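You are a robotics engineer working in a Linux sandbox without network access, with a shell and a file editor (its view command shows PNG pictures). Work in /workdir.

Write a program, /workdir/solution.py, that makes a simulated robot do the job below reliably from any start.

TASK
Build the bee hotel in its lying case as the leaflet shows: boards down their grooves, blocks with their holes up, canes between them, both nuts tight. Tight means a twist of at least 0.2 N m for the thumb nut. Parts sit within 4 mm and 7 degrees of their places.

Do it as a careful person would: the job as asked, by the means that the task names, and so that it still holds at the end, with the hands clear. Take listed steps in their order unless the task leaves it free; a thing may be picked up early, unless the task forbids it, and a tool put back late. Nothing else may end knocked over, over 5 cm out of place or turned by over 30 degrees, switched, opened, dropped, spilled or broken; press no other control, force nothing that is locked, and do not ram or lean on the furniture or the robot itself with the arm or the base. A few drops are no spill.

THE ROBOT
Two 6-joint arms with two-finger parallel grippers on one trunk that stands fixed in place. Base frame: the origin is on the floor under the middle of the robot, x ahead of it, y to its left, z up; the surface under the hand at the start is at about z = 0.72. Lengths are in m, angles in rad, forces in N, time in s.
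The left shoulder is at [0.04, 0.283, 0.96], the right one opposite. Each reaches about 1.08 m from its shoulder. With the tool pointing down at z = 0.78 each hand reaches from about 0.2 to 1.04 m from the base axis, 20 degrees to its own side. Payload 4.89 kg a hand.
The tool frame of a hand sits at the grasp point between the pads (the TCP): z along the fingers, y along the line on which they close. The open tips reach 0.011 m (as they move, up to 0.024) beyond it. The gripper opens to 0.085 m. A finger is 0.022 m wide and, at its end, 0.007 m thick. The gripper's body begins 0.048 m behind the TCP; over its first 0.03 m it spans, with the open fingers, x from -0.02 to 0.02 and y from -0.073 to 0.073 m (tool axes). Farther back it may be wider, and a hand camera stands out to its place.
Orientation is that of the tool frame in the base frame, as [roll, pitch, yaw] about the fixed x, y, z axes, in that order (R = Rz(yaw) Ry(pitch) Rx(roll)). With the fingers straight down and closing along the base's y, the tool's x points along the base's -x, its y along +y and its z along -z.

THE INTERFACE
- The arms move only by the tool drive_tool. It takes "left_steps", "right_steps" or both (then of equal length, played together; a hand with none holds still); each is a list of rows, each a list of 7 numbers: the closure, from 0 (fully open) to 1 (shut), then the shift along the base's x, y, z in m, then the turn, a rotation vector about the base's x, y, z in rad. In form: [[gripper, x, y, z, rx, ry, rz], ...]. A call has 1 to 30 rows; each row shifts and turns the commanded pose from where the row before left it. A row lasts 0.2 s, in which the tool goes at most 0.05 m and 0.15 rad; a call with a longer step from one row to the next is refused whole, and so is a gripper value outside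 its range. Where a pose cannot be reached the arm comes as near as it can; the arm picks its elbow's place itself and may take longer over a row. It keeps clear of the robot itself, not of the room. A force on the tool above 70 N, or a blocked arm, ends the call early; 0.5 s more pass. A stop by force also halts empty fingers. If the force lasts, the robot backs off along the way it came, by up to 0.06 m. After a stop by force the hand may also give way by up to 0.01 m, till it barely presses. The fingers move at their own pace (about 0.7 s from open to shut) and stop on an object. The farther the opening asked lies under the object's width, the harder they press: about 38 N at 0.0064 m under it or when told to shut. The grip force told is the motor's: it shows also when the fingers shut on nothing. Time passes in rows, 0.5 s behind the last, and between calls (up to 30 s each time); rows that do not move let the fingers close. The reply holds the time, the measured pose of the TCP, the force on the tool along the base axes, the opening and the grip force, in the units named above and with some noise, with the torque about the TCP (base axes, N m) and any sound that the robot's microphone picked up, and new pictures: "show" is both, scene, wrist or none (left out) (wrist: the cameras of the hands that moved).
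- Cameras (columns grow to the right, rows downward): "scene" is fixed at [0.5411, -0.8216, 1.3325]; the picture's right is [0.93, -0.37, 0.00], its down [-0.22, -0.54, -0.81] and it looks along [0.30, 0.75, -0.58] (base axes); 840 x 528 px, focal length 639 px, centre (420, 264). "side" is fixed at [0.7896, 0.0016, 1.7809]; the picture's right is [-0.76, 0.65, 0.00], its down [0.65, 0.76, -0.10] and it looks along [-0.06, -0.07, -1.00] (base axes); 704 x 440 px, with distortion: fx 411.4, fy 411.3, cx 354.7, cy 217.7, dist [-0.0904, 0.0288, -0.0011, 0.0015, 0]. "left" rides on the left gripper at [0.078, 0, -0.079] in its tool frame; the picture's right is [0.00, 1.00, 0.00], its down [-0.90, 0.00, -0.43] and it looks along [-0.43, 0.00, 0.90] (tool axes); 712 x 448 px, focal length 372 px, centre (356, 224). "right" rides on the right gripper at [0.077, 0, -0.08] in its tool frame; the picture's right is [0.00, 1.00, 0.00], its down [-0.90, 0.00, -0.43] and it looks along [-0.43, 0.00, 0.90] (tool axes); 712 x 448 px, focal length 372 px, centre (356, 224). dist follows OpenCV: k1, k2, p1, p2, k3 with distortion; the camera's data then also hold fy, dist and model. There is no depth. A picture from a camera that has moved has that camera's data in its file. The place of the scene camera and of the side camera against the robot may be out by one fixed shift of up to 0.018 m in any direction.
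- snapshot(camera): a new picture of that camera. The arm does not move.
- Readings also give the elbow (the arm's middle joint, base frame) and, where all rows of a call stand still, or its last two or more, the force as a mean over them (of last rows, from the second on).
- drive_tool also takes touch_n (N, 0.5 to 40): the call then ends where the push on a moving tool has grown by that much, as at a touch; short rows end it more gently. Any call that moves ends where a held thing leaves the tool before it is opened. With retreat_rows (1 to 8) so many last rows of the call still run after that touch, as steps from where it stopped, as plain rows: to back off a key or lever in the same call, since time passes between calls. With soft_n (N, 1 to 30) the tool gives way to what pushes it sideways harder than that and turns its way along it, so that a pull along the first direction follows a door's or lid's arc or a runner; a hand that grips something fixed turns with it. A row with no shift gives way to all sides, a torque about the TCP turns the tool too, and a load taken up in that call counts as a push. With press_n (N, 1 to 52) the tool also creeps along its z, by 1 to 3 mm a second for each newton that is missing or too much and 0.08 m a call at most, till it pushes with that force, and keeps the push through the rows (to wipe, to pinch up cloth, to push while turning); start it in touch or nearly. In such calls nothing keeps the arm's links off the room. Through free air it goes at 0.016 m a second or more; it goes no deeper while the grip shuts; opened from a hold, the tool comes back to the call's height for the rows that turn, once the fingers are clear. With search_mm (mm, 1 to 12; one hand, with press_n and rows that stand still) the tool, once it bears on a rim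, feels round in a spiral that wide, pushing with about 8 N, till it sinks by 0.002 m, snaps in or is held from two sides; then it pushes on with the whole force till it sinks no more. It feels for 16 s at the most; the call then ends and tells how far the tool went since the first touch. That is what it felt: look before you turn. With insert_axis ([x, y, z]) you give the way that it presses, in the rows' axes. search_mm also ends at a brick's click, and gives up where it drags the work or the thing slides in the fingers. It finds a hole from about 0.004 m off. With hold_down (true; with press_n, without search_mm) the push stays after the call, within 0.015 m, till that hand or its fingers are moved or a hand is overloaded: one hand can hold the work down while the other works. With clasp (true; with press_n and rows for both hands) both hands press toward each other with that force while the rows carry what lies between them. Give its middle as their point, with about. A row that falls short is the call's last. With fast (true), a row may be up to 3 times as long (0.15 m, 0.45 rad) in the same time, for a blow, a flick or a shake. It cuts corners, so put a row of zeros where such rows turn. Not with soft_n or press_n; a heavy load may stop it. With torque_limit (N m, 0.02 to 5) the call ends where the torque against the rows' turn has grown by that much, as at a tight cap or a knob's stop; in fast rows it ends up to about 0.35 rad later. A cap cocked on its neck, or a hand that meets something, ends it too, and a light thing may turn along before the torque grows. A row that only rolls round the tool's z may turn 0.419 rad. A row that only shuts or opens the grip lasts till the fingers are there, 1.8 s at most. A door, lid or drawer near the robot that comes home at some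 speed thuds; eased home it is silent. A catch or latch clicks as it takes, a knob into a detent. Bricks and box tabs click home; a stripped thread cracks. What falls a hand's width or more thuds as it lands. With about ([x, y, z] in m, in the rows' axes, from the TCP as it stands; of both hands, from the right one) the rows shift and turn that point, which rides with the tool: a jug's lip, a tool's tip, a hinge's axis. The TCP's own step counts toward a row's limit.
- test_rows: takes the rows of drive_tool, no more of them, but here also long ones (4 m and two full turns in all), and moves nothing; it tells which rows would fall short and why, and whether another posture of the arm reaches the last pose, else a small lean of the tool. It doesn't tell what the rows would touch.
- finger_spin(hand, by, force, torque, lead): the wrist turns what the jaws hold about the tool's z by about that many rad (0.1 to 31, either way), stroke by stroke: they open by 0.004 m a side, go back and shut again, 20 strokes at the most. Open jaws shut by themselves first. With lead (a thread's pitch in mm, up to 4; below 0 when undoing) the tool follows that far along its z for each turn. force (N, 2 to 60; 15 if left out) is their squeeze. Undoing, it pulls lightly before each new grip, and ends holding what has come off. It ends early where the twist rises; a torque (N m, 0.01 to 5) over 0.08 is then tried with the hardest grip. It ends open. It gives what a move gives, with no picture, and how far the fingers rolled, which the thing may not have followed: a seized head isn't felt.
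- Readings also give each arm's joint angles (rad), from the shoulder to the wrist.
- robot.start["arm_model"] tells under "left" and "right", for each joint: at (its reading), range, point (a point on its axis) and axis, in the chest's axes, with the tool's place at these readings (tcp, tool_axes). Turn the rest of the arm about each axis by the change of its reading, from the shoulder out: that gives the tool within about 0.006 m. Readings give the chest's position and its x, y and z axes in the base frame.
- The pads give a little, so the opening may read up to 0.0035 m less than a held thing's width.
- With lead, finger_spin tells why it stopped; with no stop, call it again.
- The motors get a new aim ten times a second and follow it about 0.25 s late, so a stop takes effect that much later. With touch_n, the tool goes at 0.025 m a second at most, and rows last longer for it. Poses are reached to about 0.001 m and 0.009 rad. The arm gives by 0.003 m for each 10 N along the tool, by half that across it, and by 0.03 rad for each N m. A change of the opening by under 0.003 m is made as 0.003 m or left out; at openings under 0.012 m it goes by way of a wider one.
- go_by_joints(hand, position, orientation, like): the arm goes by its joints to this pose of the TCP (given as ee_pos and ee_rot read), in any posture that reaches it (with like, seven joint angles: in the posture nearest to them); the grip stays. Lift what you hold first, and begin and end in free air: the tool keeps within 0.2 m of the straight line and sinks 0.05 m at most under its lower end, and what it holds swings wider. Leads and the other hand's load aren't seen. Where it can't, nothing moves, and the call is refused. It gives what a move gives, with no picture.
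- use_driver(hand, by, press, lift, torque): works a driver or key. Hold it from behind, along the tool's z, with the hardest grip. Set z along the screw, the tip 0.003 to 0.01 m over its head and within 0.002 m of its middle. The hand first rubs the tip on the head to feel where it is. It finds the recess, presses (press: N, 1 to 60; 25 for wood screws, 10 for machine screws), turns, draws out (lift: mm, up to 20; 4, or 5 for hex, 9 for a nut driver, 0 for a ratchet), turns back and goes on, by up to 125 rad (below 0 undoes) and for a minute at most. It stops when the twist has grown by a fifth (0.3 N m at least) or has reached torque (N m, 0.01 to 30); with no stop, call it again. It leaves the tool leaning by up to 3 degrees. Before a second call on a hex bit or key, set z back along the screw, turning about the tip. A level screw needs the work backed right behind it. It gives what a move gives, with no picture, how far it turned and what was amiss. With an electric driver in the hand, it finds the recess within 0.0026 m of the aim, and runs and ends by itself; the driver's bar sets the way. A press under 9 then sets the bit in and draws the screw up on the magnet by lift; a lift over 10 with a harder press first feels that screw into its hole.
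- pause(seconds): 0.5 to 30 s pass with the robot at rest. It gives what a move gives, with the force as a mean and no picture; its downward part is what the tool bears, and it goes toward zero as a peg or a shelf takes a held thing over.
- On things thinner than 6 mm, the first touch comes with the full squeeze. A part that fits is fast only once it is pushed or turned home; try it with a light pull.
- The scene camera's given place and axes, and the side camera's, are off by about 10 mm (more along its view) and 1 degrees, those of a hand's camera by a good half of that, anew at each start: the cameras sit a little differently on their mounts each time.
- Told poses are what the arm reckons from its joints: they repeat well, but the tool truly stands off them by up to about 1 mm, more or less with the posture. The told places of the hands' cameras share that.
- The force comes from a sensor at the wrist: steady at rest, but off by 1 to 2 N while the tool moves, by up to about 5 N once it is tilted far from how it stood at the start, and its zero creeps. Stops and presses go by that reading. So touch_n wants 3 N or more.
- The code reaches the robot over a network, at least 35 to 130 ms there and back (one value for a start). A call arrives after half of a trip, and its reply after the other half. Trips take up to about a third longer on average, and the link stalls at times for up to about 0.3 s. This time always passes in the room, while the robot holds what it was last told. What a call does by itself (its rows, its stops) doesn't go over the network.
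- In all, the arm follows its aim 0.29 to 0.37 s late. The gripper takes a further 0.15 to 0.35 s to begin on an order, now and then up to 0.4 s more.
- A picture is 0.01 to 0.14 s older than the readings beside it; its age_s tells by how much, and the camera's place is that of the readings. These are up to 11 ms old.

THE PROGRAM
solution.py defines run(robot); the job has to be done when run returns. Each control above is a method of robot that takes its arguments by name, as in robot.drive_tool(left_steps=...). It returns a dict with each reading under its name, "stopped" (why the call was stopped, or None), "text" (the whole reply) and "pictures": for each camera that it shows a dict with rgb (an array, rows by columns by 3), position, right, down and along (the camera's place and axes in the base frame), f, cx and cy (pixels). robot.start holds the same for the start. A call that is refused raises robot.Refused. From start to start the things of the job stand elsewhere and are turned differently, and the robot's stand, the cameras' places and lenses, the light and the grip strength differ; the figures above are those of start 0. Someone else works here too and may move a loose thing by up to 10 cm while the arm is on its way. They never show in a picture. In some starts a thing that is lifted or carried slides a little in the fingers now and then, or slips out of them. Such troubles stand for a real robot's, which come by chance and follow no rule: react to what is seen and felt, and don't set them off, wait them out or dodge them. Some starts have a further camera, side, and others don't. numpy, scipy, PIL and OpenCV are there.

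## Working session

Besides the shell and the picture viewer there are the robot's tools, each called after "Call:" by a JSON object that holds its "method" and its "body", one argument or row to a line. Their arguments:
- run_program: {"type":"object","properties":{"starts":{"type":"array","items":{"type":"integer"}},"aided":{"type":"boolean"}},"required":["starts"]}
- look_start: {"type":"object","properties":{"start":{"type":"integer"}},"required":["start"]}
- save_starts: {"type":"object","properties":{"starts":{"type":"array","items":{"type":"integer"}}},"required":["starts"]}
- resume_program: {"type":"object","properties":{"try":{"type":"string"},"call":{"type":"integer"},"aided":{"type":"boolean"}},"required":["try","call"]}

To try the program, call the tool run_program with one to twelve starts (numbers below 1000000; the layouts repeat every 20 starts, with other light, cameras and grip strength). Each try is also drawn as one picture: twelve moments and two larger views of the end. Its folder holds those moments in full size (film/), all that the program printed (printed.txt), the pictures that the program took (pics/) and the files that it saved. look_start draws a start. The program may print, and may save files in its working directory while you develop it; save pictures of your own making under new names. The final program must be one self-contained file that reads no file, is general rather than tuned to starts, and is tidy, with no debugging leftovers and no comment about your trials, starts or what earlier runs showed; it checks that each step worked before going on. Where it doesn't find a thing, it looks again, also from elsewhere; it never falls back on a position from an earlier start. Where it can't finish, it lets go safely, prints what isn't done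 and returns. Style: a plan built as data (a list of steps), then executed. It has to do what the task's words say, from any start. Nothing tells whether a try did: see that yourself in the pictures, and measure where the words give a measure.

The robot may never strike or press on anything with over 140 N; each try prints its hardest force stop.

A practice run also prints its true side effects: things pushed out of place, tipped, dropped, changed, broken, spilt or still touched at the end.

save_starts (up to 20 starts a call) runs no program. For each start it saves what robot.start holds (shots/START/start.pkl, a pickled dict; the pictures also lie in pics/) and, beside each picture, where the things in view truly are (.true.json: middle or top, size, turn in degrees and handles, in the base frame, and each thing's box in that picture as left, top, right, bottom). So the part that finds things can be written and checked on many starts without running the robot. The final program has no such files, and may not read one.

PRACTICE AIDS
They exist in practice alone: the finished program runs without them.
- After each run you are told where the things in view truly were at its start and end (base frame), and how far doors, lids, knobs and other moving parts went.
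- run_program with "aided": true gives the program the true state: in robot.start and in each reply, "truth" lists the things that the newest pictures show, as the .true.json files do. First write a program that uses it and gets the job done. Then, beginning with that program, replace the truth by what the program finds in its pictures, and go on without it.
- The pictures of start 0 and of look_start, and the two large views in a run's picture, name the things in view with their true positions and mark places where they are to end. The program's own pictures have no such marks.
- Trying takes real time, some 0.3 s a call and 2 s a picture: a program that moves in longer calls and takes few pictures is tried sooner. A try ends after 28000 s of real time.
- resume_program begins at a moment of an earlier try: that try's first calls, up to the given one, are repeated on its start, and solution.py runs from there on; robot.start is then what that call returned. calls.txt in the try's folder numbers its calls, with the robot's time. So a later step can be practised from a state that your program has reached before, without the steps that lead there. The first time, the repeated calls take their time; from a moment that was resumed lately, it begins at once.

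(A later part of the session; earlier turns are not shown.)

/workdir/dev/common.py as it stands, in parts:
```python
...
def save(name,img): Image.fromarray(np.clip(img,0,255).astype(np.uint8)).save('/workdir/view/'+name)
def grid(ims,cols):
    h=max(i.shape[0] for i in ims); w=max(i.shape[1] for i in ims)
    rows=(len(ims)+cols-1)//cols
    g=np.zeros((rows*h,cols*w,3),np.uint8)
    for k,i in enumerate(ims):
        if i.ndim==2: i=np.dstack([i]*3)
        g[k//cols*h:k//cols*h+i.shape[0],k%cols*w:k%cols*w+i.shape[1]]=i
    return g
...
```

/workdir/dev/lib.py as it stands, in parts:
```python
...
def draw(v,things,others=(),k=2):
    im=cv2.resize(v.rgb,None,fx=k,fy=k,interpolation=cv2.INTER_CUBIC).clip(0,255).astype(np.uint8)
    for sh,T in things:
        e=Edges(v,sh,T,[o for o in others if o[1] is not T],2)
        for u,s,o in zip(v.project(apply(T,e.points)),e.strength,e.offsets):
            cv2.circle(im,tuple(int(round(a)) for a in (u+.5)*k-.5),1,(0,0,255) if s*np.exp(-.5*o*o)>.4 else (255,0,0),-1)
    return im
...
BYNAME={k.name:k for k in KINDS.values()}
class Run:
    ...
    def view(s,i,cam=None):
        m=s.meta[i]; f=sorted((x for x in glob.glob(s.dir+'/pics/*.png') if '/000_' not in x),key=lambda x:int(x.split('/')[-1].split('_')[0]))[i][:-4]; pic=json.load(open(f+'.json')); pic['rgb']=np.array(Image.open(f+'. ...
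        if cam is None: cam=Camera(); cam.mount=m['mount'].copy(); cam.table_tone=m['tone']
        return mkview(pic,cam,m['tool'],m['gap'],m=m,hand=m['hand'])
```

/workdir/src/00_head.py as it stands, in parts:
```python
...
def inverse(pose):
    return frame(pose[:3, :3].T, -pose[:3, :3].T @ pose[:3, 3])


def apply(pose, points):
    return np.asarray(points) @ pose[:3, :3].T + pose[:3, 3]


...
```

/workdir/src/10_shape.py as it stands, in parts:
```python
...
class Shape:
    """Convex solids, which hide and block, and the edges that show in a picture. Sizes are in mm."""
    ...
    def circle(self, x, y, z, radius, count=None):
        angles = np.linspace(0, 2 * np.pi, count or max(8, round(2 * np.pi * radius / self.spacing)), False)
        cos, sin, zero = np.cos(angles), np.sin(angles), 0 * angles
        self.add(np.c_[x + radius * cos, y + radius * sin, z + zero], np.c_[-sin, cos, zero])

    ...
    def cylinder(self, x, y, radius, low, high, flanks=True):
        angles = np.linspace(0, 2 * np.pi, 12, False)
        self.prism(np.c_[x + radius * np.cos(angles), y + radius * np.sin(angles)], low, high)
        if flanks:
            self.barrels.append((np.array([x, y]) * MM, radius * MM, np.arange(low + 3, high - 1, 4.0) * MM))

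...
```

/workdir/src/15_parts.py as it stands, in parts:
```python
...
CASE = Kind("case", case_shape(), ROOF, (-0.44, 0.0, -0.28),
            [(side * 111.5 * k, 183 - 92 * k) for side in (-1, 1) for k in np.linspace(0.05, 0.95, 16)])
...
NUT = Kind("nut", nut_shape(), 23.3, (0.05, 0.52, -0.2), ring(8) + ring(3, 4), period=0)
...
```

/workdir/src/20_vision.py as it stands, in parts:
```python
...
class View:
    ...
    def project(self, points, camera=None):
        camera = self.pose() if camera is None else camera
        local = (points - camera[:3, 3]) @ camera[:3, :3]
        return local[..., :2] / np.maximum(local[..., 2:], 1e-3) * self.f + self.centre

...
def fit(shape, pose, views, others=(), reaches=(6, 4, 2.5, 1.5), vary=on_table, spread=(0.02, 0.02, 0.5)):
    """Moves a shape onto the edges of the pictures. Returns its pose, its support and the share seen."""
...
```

```bash
cd /workdir/dev; ls ../runs/012_start54/pics | head -8; cat > t.py <<'E'
from lib import *
R=Run('012_start54'); ims=[]
for i in (1,2,3):
    v=R.view(i); m=v.m; C=m['case']; held=v.tool@m['held'][1]
    oth=[(NUT.shape,held),(CASE.shape,C)]+[(BYNAME[k].shape,C@T) for k,T in m['built'].values()]
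    ims.append(draw(v,oth[:2],oth,2.5)[350:1120,590:1190])
save('a.png',grid(ims,3))
E
python t.py
```

```text
459_right.json
459_right.png
460_right.json
460_right.png
463_right.json
463_right.png
465_right.json
465_right.png
```

View /workdir/view/a.png

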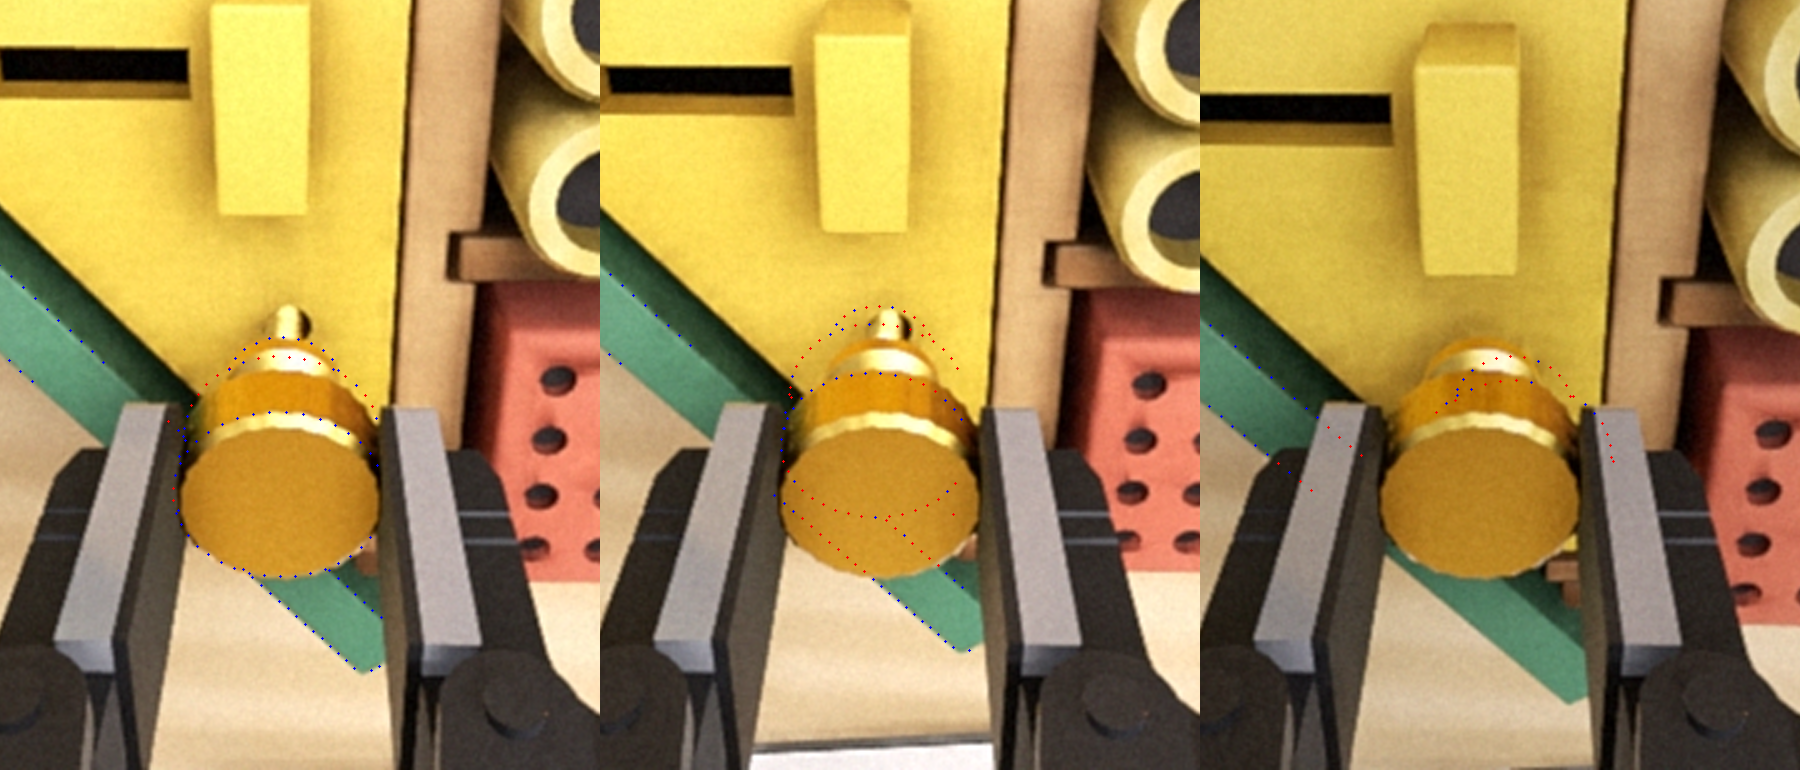

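```bash
cd /workdir; grep -h "track nut" runs/011_start*/log.txt | cut -c1-90; cd dev; cat > t.py <<'E'
from lib import *
from scipy.optimize import least_squares
# joint fit of single circles (z,r) over hover + close pictures
sets=[]
for r in ('011_start6','011_start21','011_start38','011_start54'):
    R=Run(r); M=R.meta
    idx=[i for i,m in enumerate(M) if m['by']=='feel_out' and m['held'] and m['held'][0]=='nut' and M[i-1]['by']=='grasp']
    for i in idx:
        j=max(k for k in range(i) if M[k]['by']=='visit'); T=M[i]['tool']@M[i]['held'][1]
        sets.append(([R.view(j),R.view(j+1)],T))
ims=[]
for V,T in sets[:4]:
    for v in V:
        u=v.project(apply(T,[0,0,.014])); k=6 if v is V[0] else 3; im=draw(v,[(NUT.shape,T)],(),k); c=((u+.5)*k).astype(int); ims.append(im[c[1]-190:c[1]+190,c[0]-170:c[0]+170])
save('a.png',grid(ims,4))
E
python t.py
```

```text
[ 454  706.2] track nut True q0.88 (839.8 -526.6 720.0)(0 0 -214) cpu 0.1
[ 457  710.3] track nut True q0.76 (839.8 -526.9 720.0)(0 0 -214) cpu 0.1
[ 647  986.3] track nut True q0.84 (657.6 301.5 720.0)(0 0 39) cpu 0.1
[ 650  990.5] track nut False q0.84 (657.6 301.5 720.0)(0 0 39) cpu 0.1
[ 655  996.7] track nut True q0.87 (627.4 251.3 720.0)(0 0 28) cpu 0.1
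[ 658 1000.9] track nut True q0.78 (626.5 251.4 720.0)(0 0 28) cpu 0.1
[ 405  659.2] track nut True q0.76 (783.0 -619.2 720.0)(0 0 -551) cpu 0.1
[ 408  663.3] track nut True q0.70 (783.0 -619.2 720.0)(0 0 -551) cpu 0.1
[ 606  955.1] track nut True q0.73 (761.9 316.4 720.0)(0 0 69) cpu 0.1
[ 609  959.5] track nut True q0.82 (761.6 316.4 720.0)(0 0 69) cpu 0.1
[ 611  961.9] track nut True q0.82 (761.5 316.5 720.0)(0 0 69) cpu 0.1
[ 626  991.5] track nut False q0.00 (590.0 30.0 720.0)(0 0 524) cpu 0.1
[ 628  996.0] track nut True q0.77 (881.9 -416.6 720.0)(0 0 -240) cpu 0.1
[ 631 1000.3] track nut True q0.77 (881.7 -416.4 720.0)(0 0 -240) cpu 0.1
```

View /workdir/view/a.png

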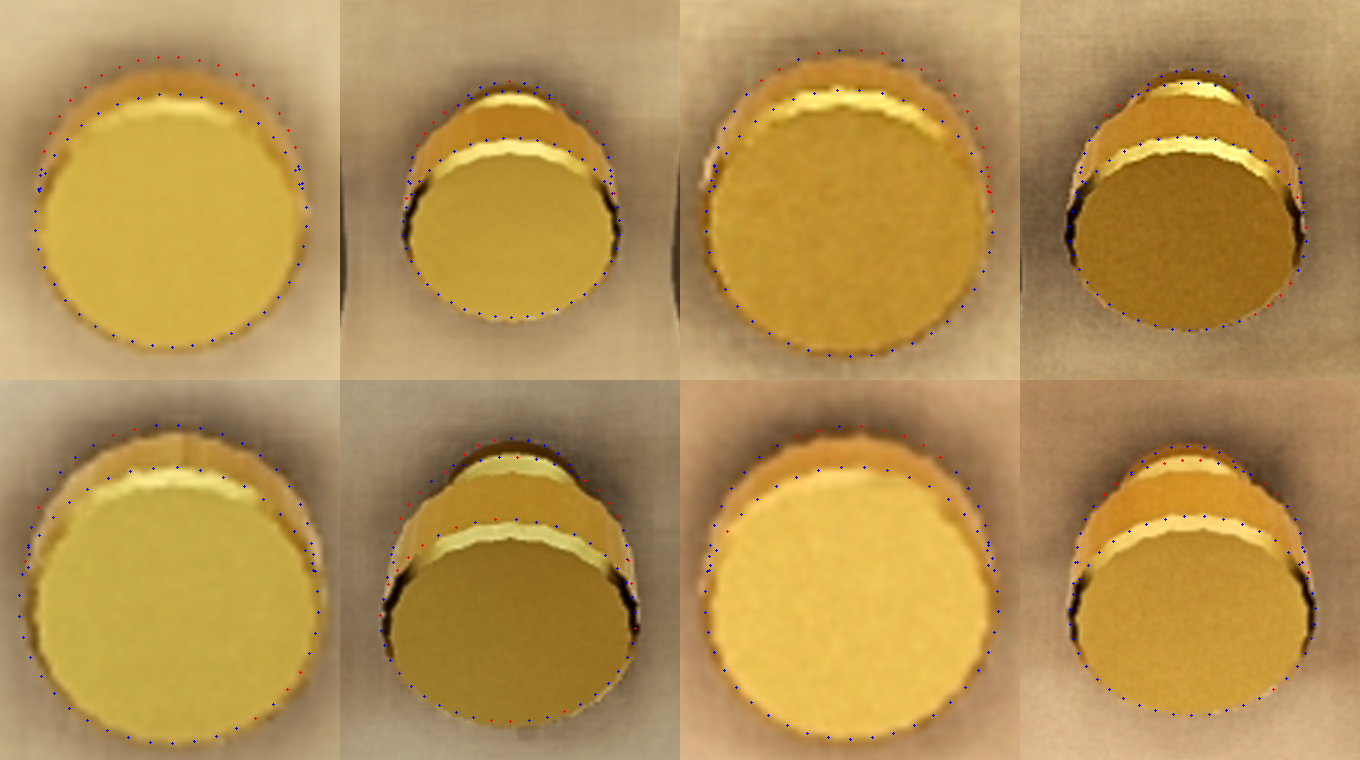

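```bash
cd /workdir/dev; cat > t.py <<'E'
from lib import *
sets=[]
for r in ('011_start6','011_start21','011_start38','011_start54'):
    R=Run(r); M=R.meta
    idx=[i for i,m in enumerate(M) if m['by']=='feel_out' and m['held'] and m['held'][0]=='nut' and M[i-1]['by']=='grasp']
    for i in idx:
        j=max(k for k in range(i) if M[k]['by']=='visit'); T=M[i]['tool']@M[i]['held'][1]
        sets.append([[R.view(j),R.view(j+1)],T])
def mk(p):
    s=Shape(2.0); s.circle(0,0,24,p[0],36); s.circle(0,0,p[1],p[2],36); s.circle(0,0,p[3],p[2],36); s.circle(0,0,p[4],p[5],24); s.circle(0,0,0,p[5],24)
    s.cylinder(0,0,p[2],p[3],p[1]); s.cylinder(0,0,p[0],p[1],23.9,False); s.cylinder(0,0,p[5],0,p[4],False); return s
def score(p):
    s=mk(p); return np.mean([fit(s,T,V,(),(2.5,2),spread=(.02,.02,1e-4))[1] for V,T in sets])
p=np.array([11.8,23,12.8,13.6,2.5,8.4]); best=score(p); print(best,np.mean([fit(NUT.shape,T,V,(),(2.5,2),spread=(.02,.02,1e-4))[1] for V,T in sets]))
for it in range(3):
    for k in range(6):
        for d in np.array([-1,1,-.4,.4])*(1,1,.6,2,2,1)[k]*(.7**it)*.6:
            q=p.copy(); q[k]+=d; s=score(q)
            if s>best: best,p=s,q
    print(p,best)
ims=[]; sh=mk(p)
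for V,T in sets[:4]:
    T2=fit(sh,T,V,(),(2.5,2),spread=(.02,.02,1e-4))[0]; print((inverse(V[1].tool)@T2)[:3,3]*1e3,(inverse(V[1].tool)@T)[:3,3]*1e3,[ (inverse(V[1].tool)@fit(sh,T,[v],(),(2.5,2),spread=(.02,.02,1e-4))[0])[0,3]*1e3 for v in V])
    v=V[1]; u=v.project(apply(T,[0,0,.014])); k=3; im=draw(v,[(sh,T2)],(),k); c=((u+.5)*k).astype(int); ims.append(im[c[1]-190:c[1]+190,c[0]-170:c[0]+170])
save('a.png',grid(ims,4))
E
python t.py
```

```text
0.7662039020602209 0.768565468235015
[12.16  22.76  13.016 13.6    2.02   8.4  ] 0.8384606467075468
[12.16  22.592 13.016 13.6    2.356  8.4  ] 0.8409528010546495
[12.16  22.592 13.016 13.6    2.356  8.4  ] 0.8409528010546495
[-0.088  0.913 39.69 ] [ 0.611  0.936 39.693] [np.float64(-0.3412207620343555), np.float64(-0.013927971494687164)]
[-0.142 -0.441 39.197] [ 0.139 -0.02  39.199] [np.float64(-0.23798876896674592), np.float64(-0.11684771067721478)]
[-0.659  0.29  39.982] [-0.076  0.016 39.984] [np.float64(-0.5043500204465756), np.float64(-0.7275167196572063)]
[ 0.368 -0.212 38.783] [ 0.485 -0.078 38.783] [np.float64(0.1824364663420841), np.float64(0.42717747697451625)]
```

View /workdir/view/a.png

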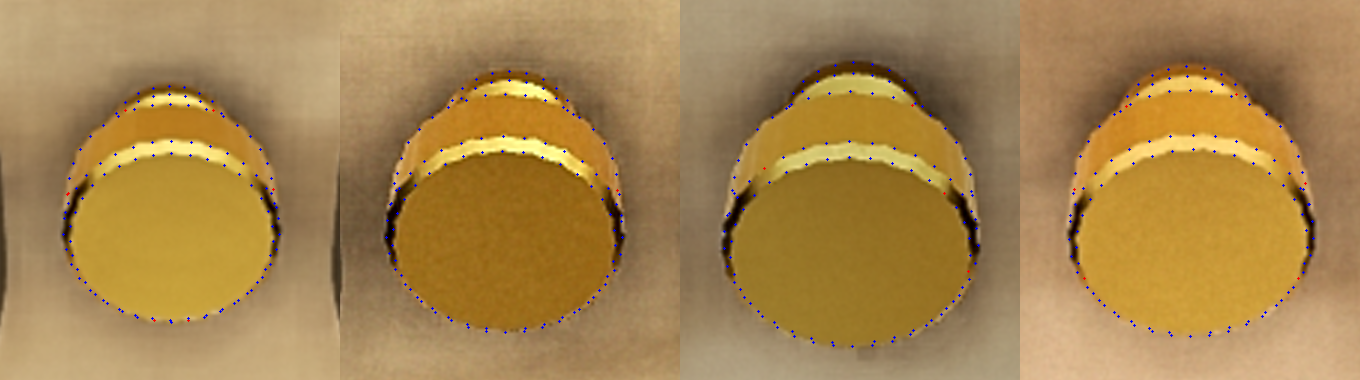

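```bash
cd /workdir && ls && wc -l src/*.py
```

```text
__pycache__
dev
pics
runs
shots
solution.py
src
start0
view
   63 src/00_head.py
  102 src/10_shape.py
  167 src/15_parts.py
  149 src/20_vision.py
   86 src/25_match.py
  121 src/40_arm.py
   63 src/45_grips.py
  166 src/50_bench.py
  123 src/55_choice.py
  286 src/60_build.py
   58 src/90_plan.py
 1384 total
```

```bash
cd /workdir && cat src/00_head.py src/10_shape.py src/15_parts.py
```

```text
"""Builds the bee hotel in its lying case, in the order of the leaflet."""
from collections import namedtuple
from functools import lru_cache

import cv2
import numpy as np
from scipy.spatial.transform import Rotation

MM = 0.001
TABLE = 0.72                      # height of the table top
OPEN = 0.0853                     # widest opening of the fingers
UP = np.array([0.0, 0.0, 1.0])


# ------------------------------------------------------------------------------------------------
# Poses, as 4 x 4 matrices
# ------------------------------------------------------------------------------------------------
def turn(rotation_vector):
    return cv2.Rodrigues(np.asarray(rotation_vector, float))[0]


def frame(rotation=np.eye(3), position=(0, 0, 0)):
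    pose = np.eye(4)
    pose[:3, :3], pose[:3, 3] = rotation, position
    return pose


def twist(x):
    return frame(turn(x[3:6]), x[:3])


def flat(x, y, yaw=0.0, z=0.0):
    return frame(turn([0, 0, yaw]), [x, y, z])


def inverse(pose):
    return frame(pose[:3, :3].T, -pose[:3, :3].T @ pose[:3, 3])


def apply(pose, points):
    return np.asarray(points) @ pose[:3, :3].T + pose[:3, 3]


def shifted(pose, shift):
    return frame(pose[:3, :3], pose[:3, 3] + shift)


def heading(pose):
    return np.arctan2(pose[1, 0], pose[0, 0])


def rotation_between(start, end):
    return Rotation.from_matrix(end[:3, :3] @ start[:3, :3].T).as_rotvec()


def unit(vector):
    return np.asarray(vector, float) / (np.linalg.norm(vector) + 1e-12)


def wrap(angle):
    return (angle + np.pi) % (2 * np.pi) - np.pi


# ------------------------------------------------------------------------------------------------
# Shapes
# ------------------------------------------------------------------------------------------------
class Shape:
    """Convex solids, which hide and block, and the edges that show in a picture. Sizes are in mm."""

    def __init__(self, spacing=2.5):
        self.spacing = spacing
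        self.points, self.tangents = np.zeros((2, 0, 3))
        self.solids, self.barrels = [], []

    @property
    def length(self):
        return max(len(self.points), 1)

    def add(self, points, tangents):
        self.points = np.r_[self.points, np.asarray(points) * MM]
        self.tangents = np.r_[self.tangents, np.broadcast_to(tangents, np.shape(points))]

    def line(self, start, end, count=None):
        start, end = np.array(start, float), np.array(end, float)
        count = count or max(2, round(np.linalg.norm(end - start) / self.spacing))
        self.add(start + (end - start) * np.linspace(0, 1, count + 2)[1:-1, None], unit(end - start))

    def path(self, corners, z, closed=False):
        for start, end in zip(corners, [*corners[1:], corners[0]] if closed else corners[1:]):
            self.line((*start, z), (*end, z))

    def circle(self, x, y, z, radius, count=None):
        angles = np.linspace(0, 2 * np.pi, count or max(8, round(2 * np.pi * radius / self.spacing)), False)
        cos, sin, zero = np.cos(angles), np.sin(angles), 0 * angles
        self.add(np.c_[x + radius * cos, y + radius * sin, z + zero], np.c_[-sin, cos, zero])

    def prism(self, corners, low, high):
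        """A solid over a convex polygon, kept as the planes of its faces and as its corners."""
        corners = np.array(corners, float) * MM
        normals = (np.roll(corners, -1, 0) - corners)[:, ::-1] * [1, -1]
        normals *= np.sign(((corners - corners.mean(0)) * normals).sum(1, keepdims=True))
        normals /= np.linalg.norm(normals, axis=1, keepdims=True)
        self.solids.append((np.r_[np.c_[normals, np.zeros(len(normals))], [UP, -UP]],
                            np.r_[(normals * corners).sum(1), high * MM, -low * MM],
                            np.array([(*corner, z * MM) for corner in corners for z in (low, high)])))

    def box(self, x0, x1, y0, y1, low, high):
        self.prism([(x0, y0), (x1, y0), (x1, y1), (x0, y1)], low, high)

    def cylinder(self, x, y, radius, low, high, flanks=True):
        angles = np.linspace(0, 2 * np.pi, 12, False)
        self.prism(np.c_[x + radius * np.cos(angles), y + radius * np.sin(angles)], low, high)
        if flanks:
            self.barrels.append((np.array([x, y]) * MM, radius * MM, np.arange(low + 3, high - 1, 4.0) * MM))

    def outline(self, eye):
        """All edge points with their directions, the flanks of cylinders as seen from `eye`."""
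        points, tangents = [self.points], [self.tangents]
        for axis, radius, heights in self.barrels:
            offset = eye[:2] - axis
            if np.linalg.norm(offset) > 1.5 * radius:
                for side in (-1, 1):
                    angle = np.arctan2(offset[1], offset[0]) + side * np.arccos(radius / np.linalg.norm(offset))
                    flank = axis + radius * np.array([np.cos(angle), np.sin(angle)])
                    points.append(np.c_[np.tile(flank, (len(heights), 1)), heights])
                    tangents.append(np.tile(UP, (len(heights), 1)))
        return np.concatenate(points), np.concatenate(tangents)

    def hides(self, points, eye):
        hidden = np.zeros(len(points), bool)
        for normals, levels, _ in self.solids:
            outside = points @ normals.T - levels + 0.15 * MM
            rate = (eye - points) @ normals.T
            crossing = -outside / np.where(np.abs(rate) < 1e-9, 1e-9, rate)
            enter = np.where(rate <= -1e-9, crossing, 0).max(1)
            leave = np.where(rate > -1e-9, crossing, 1).min(1)
            hidden |= np.maximum(enter, 0) < leave
        return hidden

    def distance(self, points):
        """About how far each point is outside the shape; below zero inside it."""
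        return np.min([(points @ normals.T - levels).max(1) for normals, levels, _ in self.solids], 0)


def rectangle(length, width):
    return [(x * length / 2, y * width / 2) for x, y in ((-1, -1), (1, -1), (1, 1), (-1, 1))]


def tip_reach(gap):
    """How far the finger tips stand beyond the TCP at this opening."""
    return 0.0238 - 0.0572 + np.sqrt(0.0572 ** 2 - (gap / 2 - 0.006) ** 2)


@lru_cache(None)
def finger_shape(gap):
    """The fingers in the tool frame, a little oversized, for what they hide."""
    shape, half, tip = Shape(), gap / 2 / MM, tip_reach(gap) / MM
    for side in (-1, 1):
        shape.box(-12, 12, side * half, side * (half + 9), tip - 40, tip + 1.5)
        shape.box(-13, 13, side * (half + 3), side * (half + 16), tip - 40, tip - 4)
        shape.box(-17, 17, side * (half + 1), side * (half + 33), tip - 56, tip - 35)
        shape.box(-22, 22, side * (0.8 * half + 2), side * 80, tip - 95, tip - 50)
    return shape


# ------------------------------------------------------------------------------------------------
# The kit. Each shape stands on z = 0; the case has its bottom wall's inner face at y = 0.
# ------------------------------------------------------------------------------------------------
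FLOOR, WALL, ROOF, POST, STUD = 8.0, 58.0, 65.0, 50.2, 68.5     # heights in the case, mm
ROOF_HALF = [(0, 190.2), (115.25, 95.35), (107.75, 86.25), (0, 175.7)]
TIMBER_HOLES = [(x, y) for x in (-15, 0, 15) for y in (-9, 9)]
CLAY_HOLES = [(x, y) for x in (-16.5, -5.5, 5.5, 16.5) for y in (-11, 0, 11)]


def mirrored(corners, side):
    return [(side * x, y) for x, y in corners]


def ring(radius, count=12):
    return [(radius * np.cos(angle), radius * np.sin(angle)) for angle in np.linspace(0, 2 * np.pi, count, False)]


def case_shape():
    shape = Shape()
    shape.path([(-96.9, 90), (-96.9, -11.8), (96.9, -11.8), (96.9, 90)], WALL)
    shape.path([(-25.6, 0), (25.6, 0)], WALL)
    shape.box(-97, 97, -12, -5, 0, WALL)
    shape.box(-25.5, 25.5, -12, 0, 0, WALL)
    shape.prism([(-85, 0), (85, 0), (85, 100), (0, 175), (-85, 100)], 0, FLOOR)
    shape.circle(0, 162.1, POST + 0.2, 6.1)
    shape.cylinder(0, 162, 5.8, 0, POST, False)
    for side in (-1, 1):
        shape.path(mirrored([(25.6, 0), (25.6, -5), (34.4, -5), (34.4, 0), (85, 0), (85, 78.55), (90, 78.55),
                             (90, 91.5), (85, 91.5), (85, 99.6)], side), WALL)
        shape.path(mirrored(ROOF_HALF, side), ROOF)
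        shape.prism(mirrored(ROOF_HALF, side), 0, ROOF)
        for x, y in mirrored([(25.6, 0), (34.4, 0), (85, 78.55), (85, 91.5)], side):
            shape.line((x, y, WALL - 30), (x, y, WALL), 6)
        for x0, x1, y0, y1 in (90, 97, -12, 97), (85, 97, 0, 78.5), (85, 90, 91.5, 99.6), (34.5, 97, -12, 0):
            shape.box(side * x0, side * x1, y0, y1, 0, WALL)
        shape.circle(side * 42, 110.05, POST + 0.2, 7)
        shape.circle(side * 42, 110.05, STUD, 2.1)
        shape.cylinder(side * 42, 110, 6.5, 0, POST, False)
        shape.cylinder(side * 42, 110, 2.3, POST, STUD - 0.5, False)
    return shape


def board_shape(length, thickness, grooves=()):
    shape, corners = Shape(), rectangle(length, thickness)
    near = -thickness / 2
    notches = [corner for x in grooves for corner in
               ((x - 4.45, near), (x - 4.45, near + 5), (x + 4.45, near + 5), (x + 4.45, near))]
    shape.path([corners[0], *notches, *corners[1:]], 49.8, True)
    for side in (-1, 1):
        shape.line((side * length / 2, near, 49.8), (side * length / 2, -near, 49.8), round(length / 7))
        shape.line((side * length / 2, near, 0), (side * length / 2, -near, 0), 5)
    for start, end in zip(notches, notches[1:]):
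        if abs(start[0] - end[0]) < 10:
            shape.line((*start, 49.8), (*end, 49.8), 6)
    for x, y in [*corners, *(corner for corner in notches if corner[1] == near)]:
        shape.line((x, y, 15), (x, y, 49), 8)
    shape.box(-length / 2, length / 2, near + 5, -near, 0, 49.8)
    ends = [corners[0][0], *(x for x, y in notches if y == near), corners[1][0]]
    for x0, x1 in zip(ends[::2], ends[1::2]):
        shape.box(x0, x1, near, -near, 0, 49.8)
    return shape


def rack_shape():
    """The rack, in the frame of the shelf that stands in it."""
    shape = Shape()
    shape.box(-105, 105, -61, 14, -5, 15)
    return shape


def block_shape(holes, radius):
    shape = Shape()
    shape.path(rectangle(49.5, 38.2), 63.4, True)
    shape.path(rectangle(48.8, 37.4), 0, True)
    for x, y in rectangle(49.0, 37.6):
        shape.line((x, y, 2), (x, y, 62), 14)
    for x, y in holes:
        shape.circle(x, y, 64.2, radius)
    shape.prism(rectangle(49.0, 37.6), 0, 63.5)
    return shape


def cane_shape():
    shape = Shape(2.0)
    shape.circle(0, 0, 66.2, 7.7)
    shape.circle(0, 0, 65.5, 12.0)
    shape.circle(0, 0, 0, 12.0)
    shape.cylinder(0, 0, 12.2, 0, 65.5)
    return shape


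def gable_shape():
    shape, corners = Shape(), [(0, 61.2), (81.1, -5.9), (81.1, -16.6), (-81.1, -16.6), (-81.1, -5.9)]
    lug = [(14, -4), (14, 8), (-14, 8), (-14, -4)]
    shape.path(corners, 8.2, True)
    shape.path([(3.75, 14.2), (3.75, 43.8), (-3.75, 43.8), (-3.75, 14.2)], 8.2, True)
    shape.path(lug, 25.7, True)
    for side in (-1, 1):
        shape.circle(side * 42, 0, 8.2, 3.5, 16)
    shape.prism(corners, 0, 8)
    shape.prism(lug, 8, 25.6)
    return shape


def nut_shape():
    shape = Shape(2.0)
    shape.circle(0, 0, 23, 13)
    shape.circle(0, 0, 11.6, 13)
    shape.circle(0, 0, 0, 8.4)
    shape.cylinder(0, 0, 13, 11.6, 23)
    shape.cylinder(0, 0, 8.4, 0, 11.6, False)
    return shape


class Kind:
    """A kind of thing. Its upper face, at `level`, has `tone` at the points `face` and is dark at `holes`.

    `period` is the turn after which it looks the same (0 if it is round), `foot` how high it stands.
    """

    def __init__(self, name, shape, level, tone, face, holes=(), period=2 * np.pi, foot=0.0):
        self.name, self.shape, self.period = name, shape, period
        self.level, self.foot, self.tone = level * MM, foot * MM, np.array(tone)
        self.face, self.holes = (np.array([(x, y, level) for x, y in points]).reshape(-1, 3) * MM
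                                 for points in (face, holes))
        corners = np.concatenate([solid[2] for solid in shape.solids])
        self.height, self.radius = corners[:, 2].max(), np.linalg.norm(corners[:, :2], axis=1).max()

    def likeness(self, tones):
        spread = np.array([0.07, 0.11, 0.35]) + 0.2 * np.abs(self.tone)
        return np.exp(-0.5 * (((tones - self.tone) / spread) ** 2).sum(-1))


CASE = Kind("case", case_shape(), ROOF, (-0.44, 0.0, -0.28),
            [(side * 111.5 * k, 183 - 92 * k) for side in (-1, 1) for k in np.linspace(0.05, 0.95, 16)])
SHELF = Kind("shelf", board_shape(177.6, 11.9, (-30, 30)), 49.8, (0.05, 0.1, 0.0),
             [(x, 2) for x in range(-84, 85, 8)], foot=5)
DIVIDER = Kind("divider", board_shape(87.5, 8.0), 49.8, (0.05, 0.1, 0.0),
               [(x, 0) for x in range(-40, 41, 5)], period=np.pi, foot=5)
TIMBER = Kind("timber block", block_shape(TIMBER_HOLES, 3.6), 63.8, (-0.02, 0.0, 0.1),
              [(x, y) for x in (-21, -7.5, 7.5, 21) for y in (-14, 0, 14)], TIMBER_HOLES, np.pi)
CLAY = Kind("clay block", block_shape(CLAY_HOLES, 2.7), 63.8, (0.48, 0.03, -0.4),
            [(x, y) for x in (-21, -11, 0, 11, 21) for y in (-5.5, 5.5)], CLAY_HOLES, np.pi)
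CANE = Kind("cane", cane_shape(), 66, (-0.03, 0.13, 0.05), ring(10), ring(3, 6), 0)
GABLE = Kind("gable", gable_shape(), 8.2, (0.0, 0.52, -0.1),
             [(side * x, y) for side in (-1, 1) for x, y in ((65, -8), (52, 6), (28, -10), (28, 20), (12, 38))],
             [(0, y) for y in (24, 29, 34)])
NUT = Kind("nut", nut_shape(), 23.3, (0.05, 0.52, -0.2), ring(8) + ring(3, 4), period=0)
RACK = Kind("rack", rack_shape(), 15, (0.0, 0.0, 0.0), [])
COUNTS = {CLAY: 2, TIMBER: 2, CANE: 6, GABLE: 1, NUT: 2, SHELF: 1, DIVIDER: 2}


class Thing:
    """A thing of some kind and where it was last seen."""

    def __init__(self, kind, pose, quality=0.0):
        self.kind, self.pose, self.quality = kind, pose, quality

    @property
    def solid(self):
        return self.kind.shape, self.pose

    @property
    def position(self):
        return self.pose[:3, 3]
```

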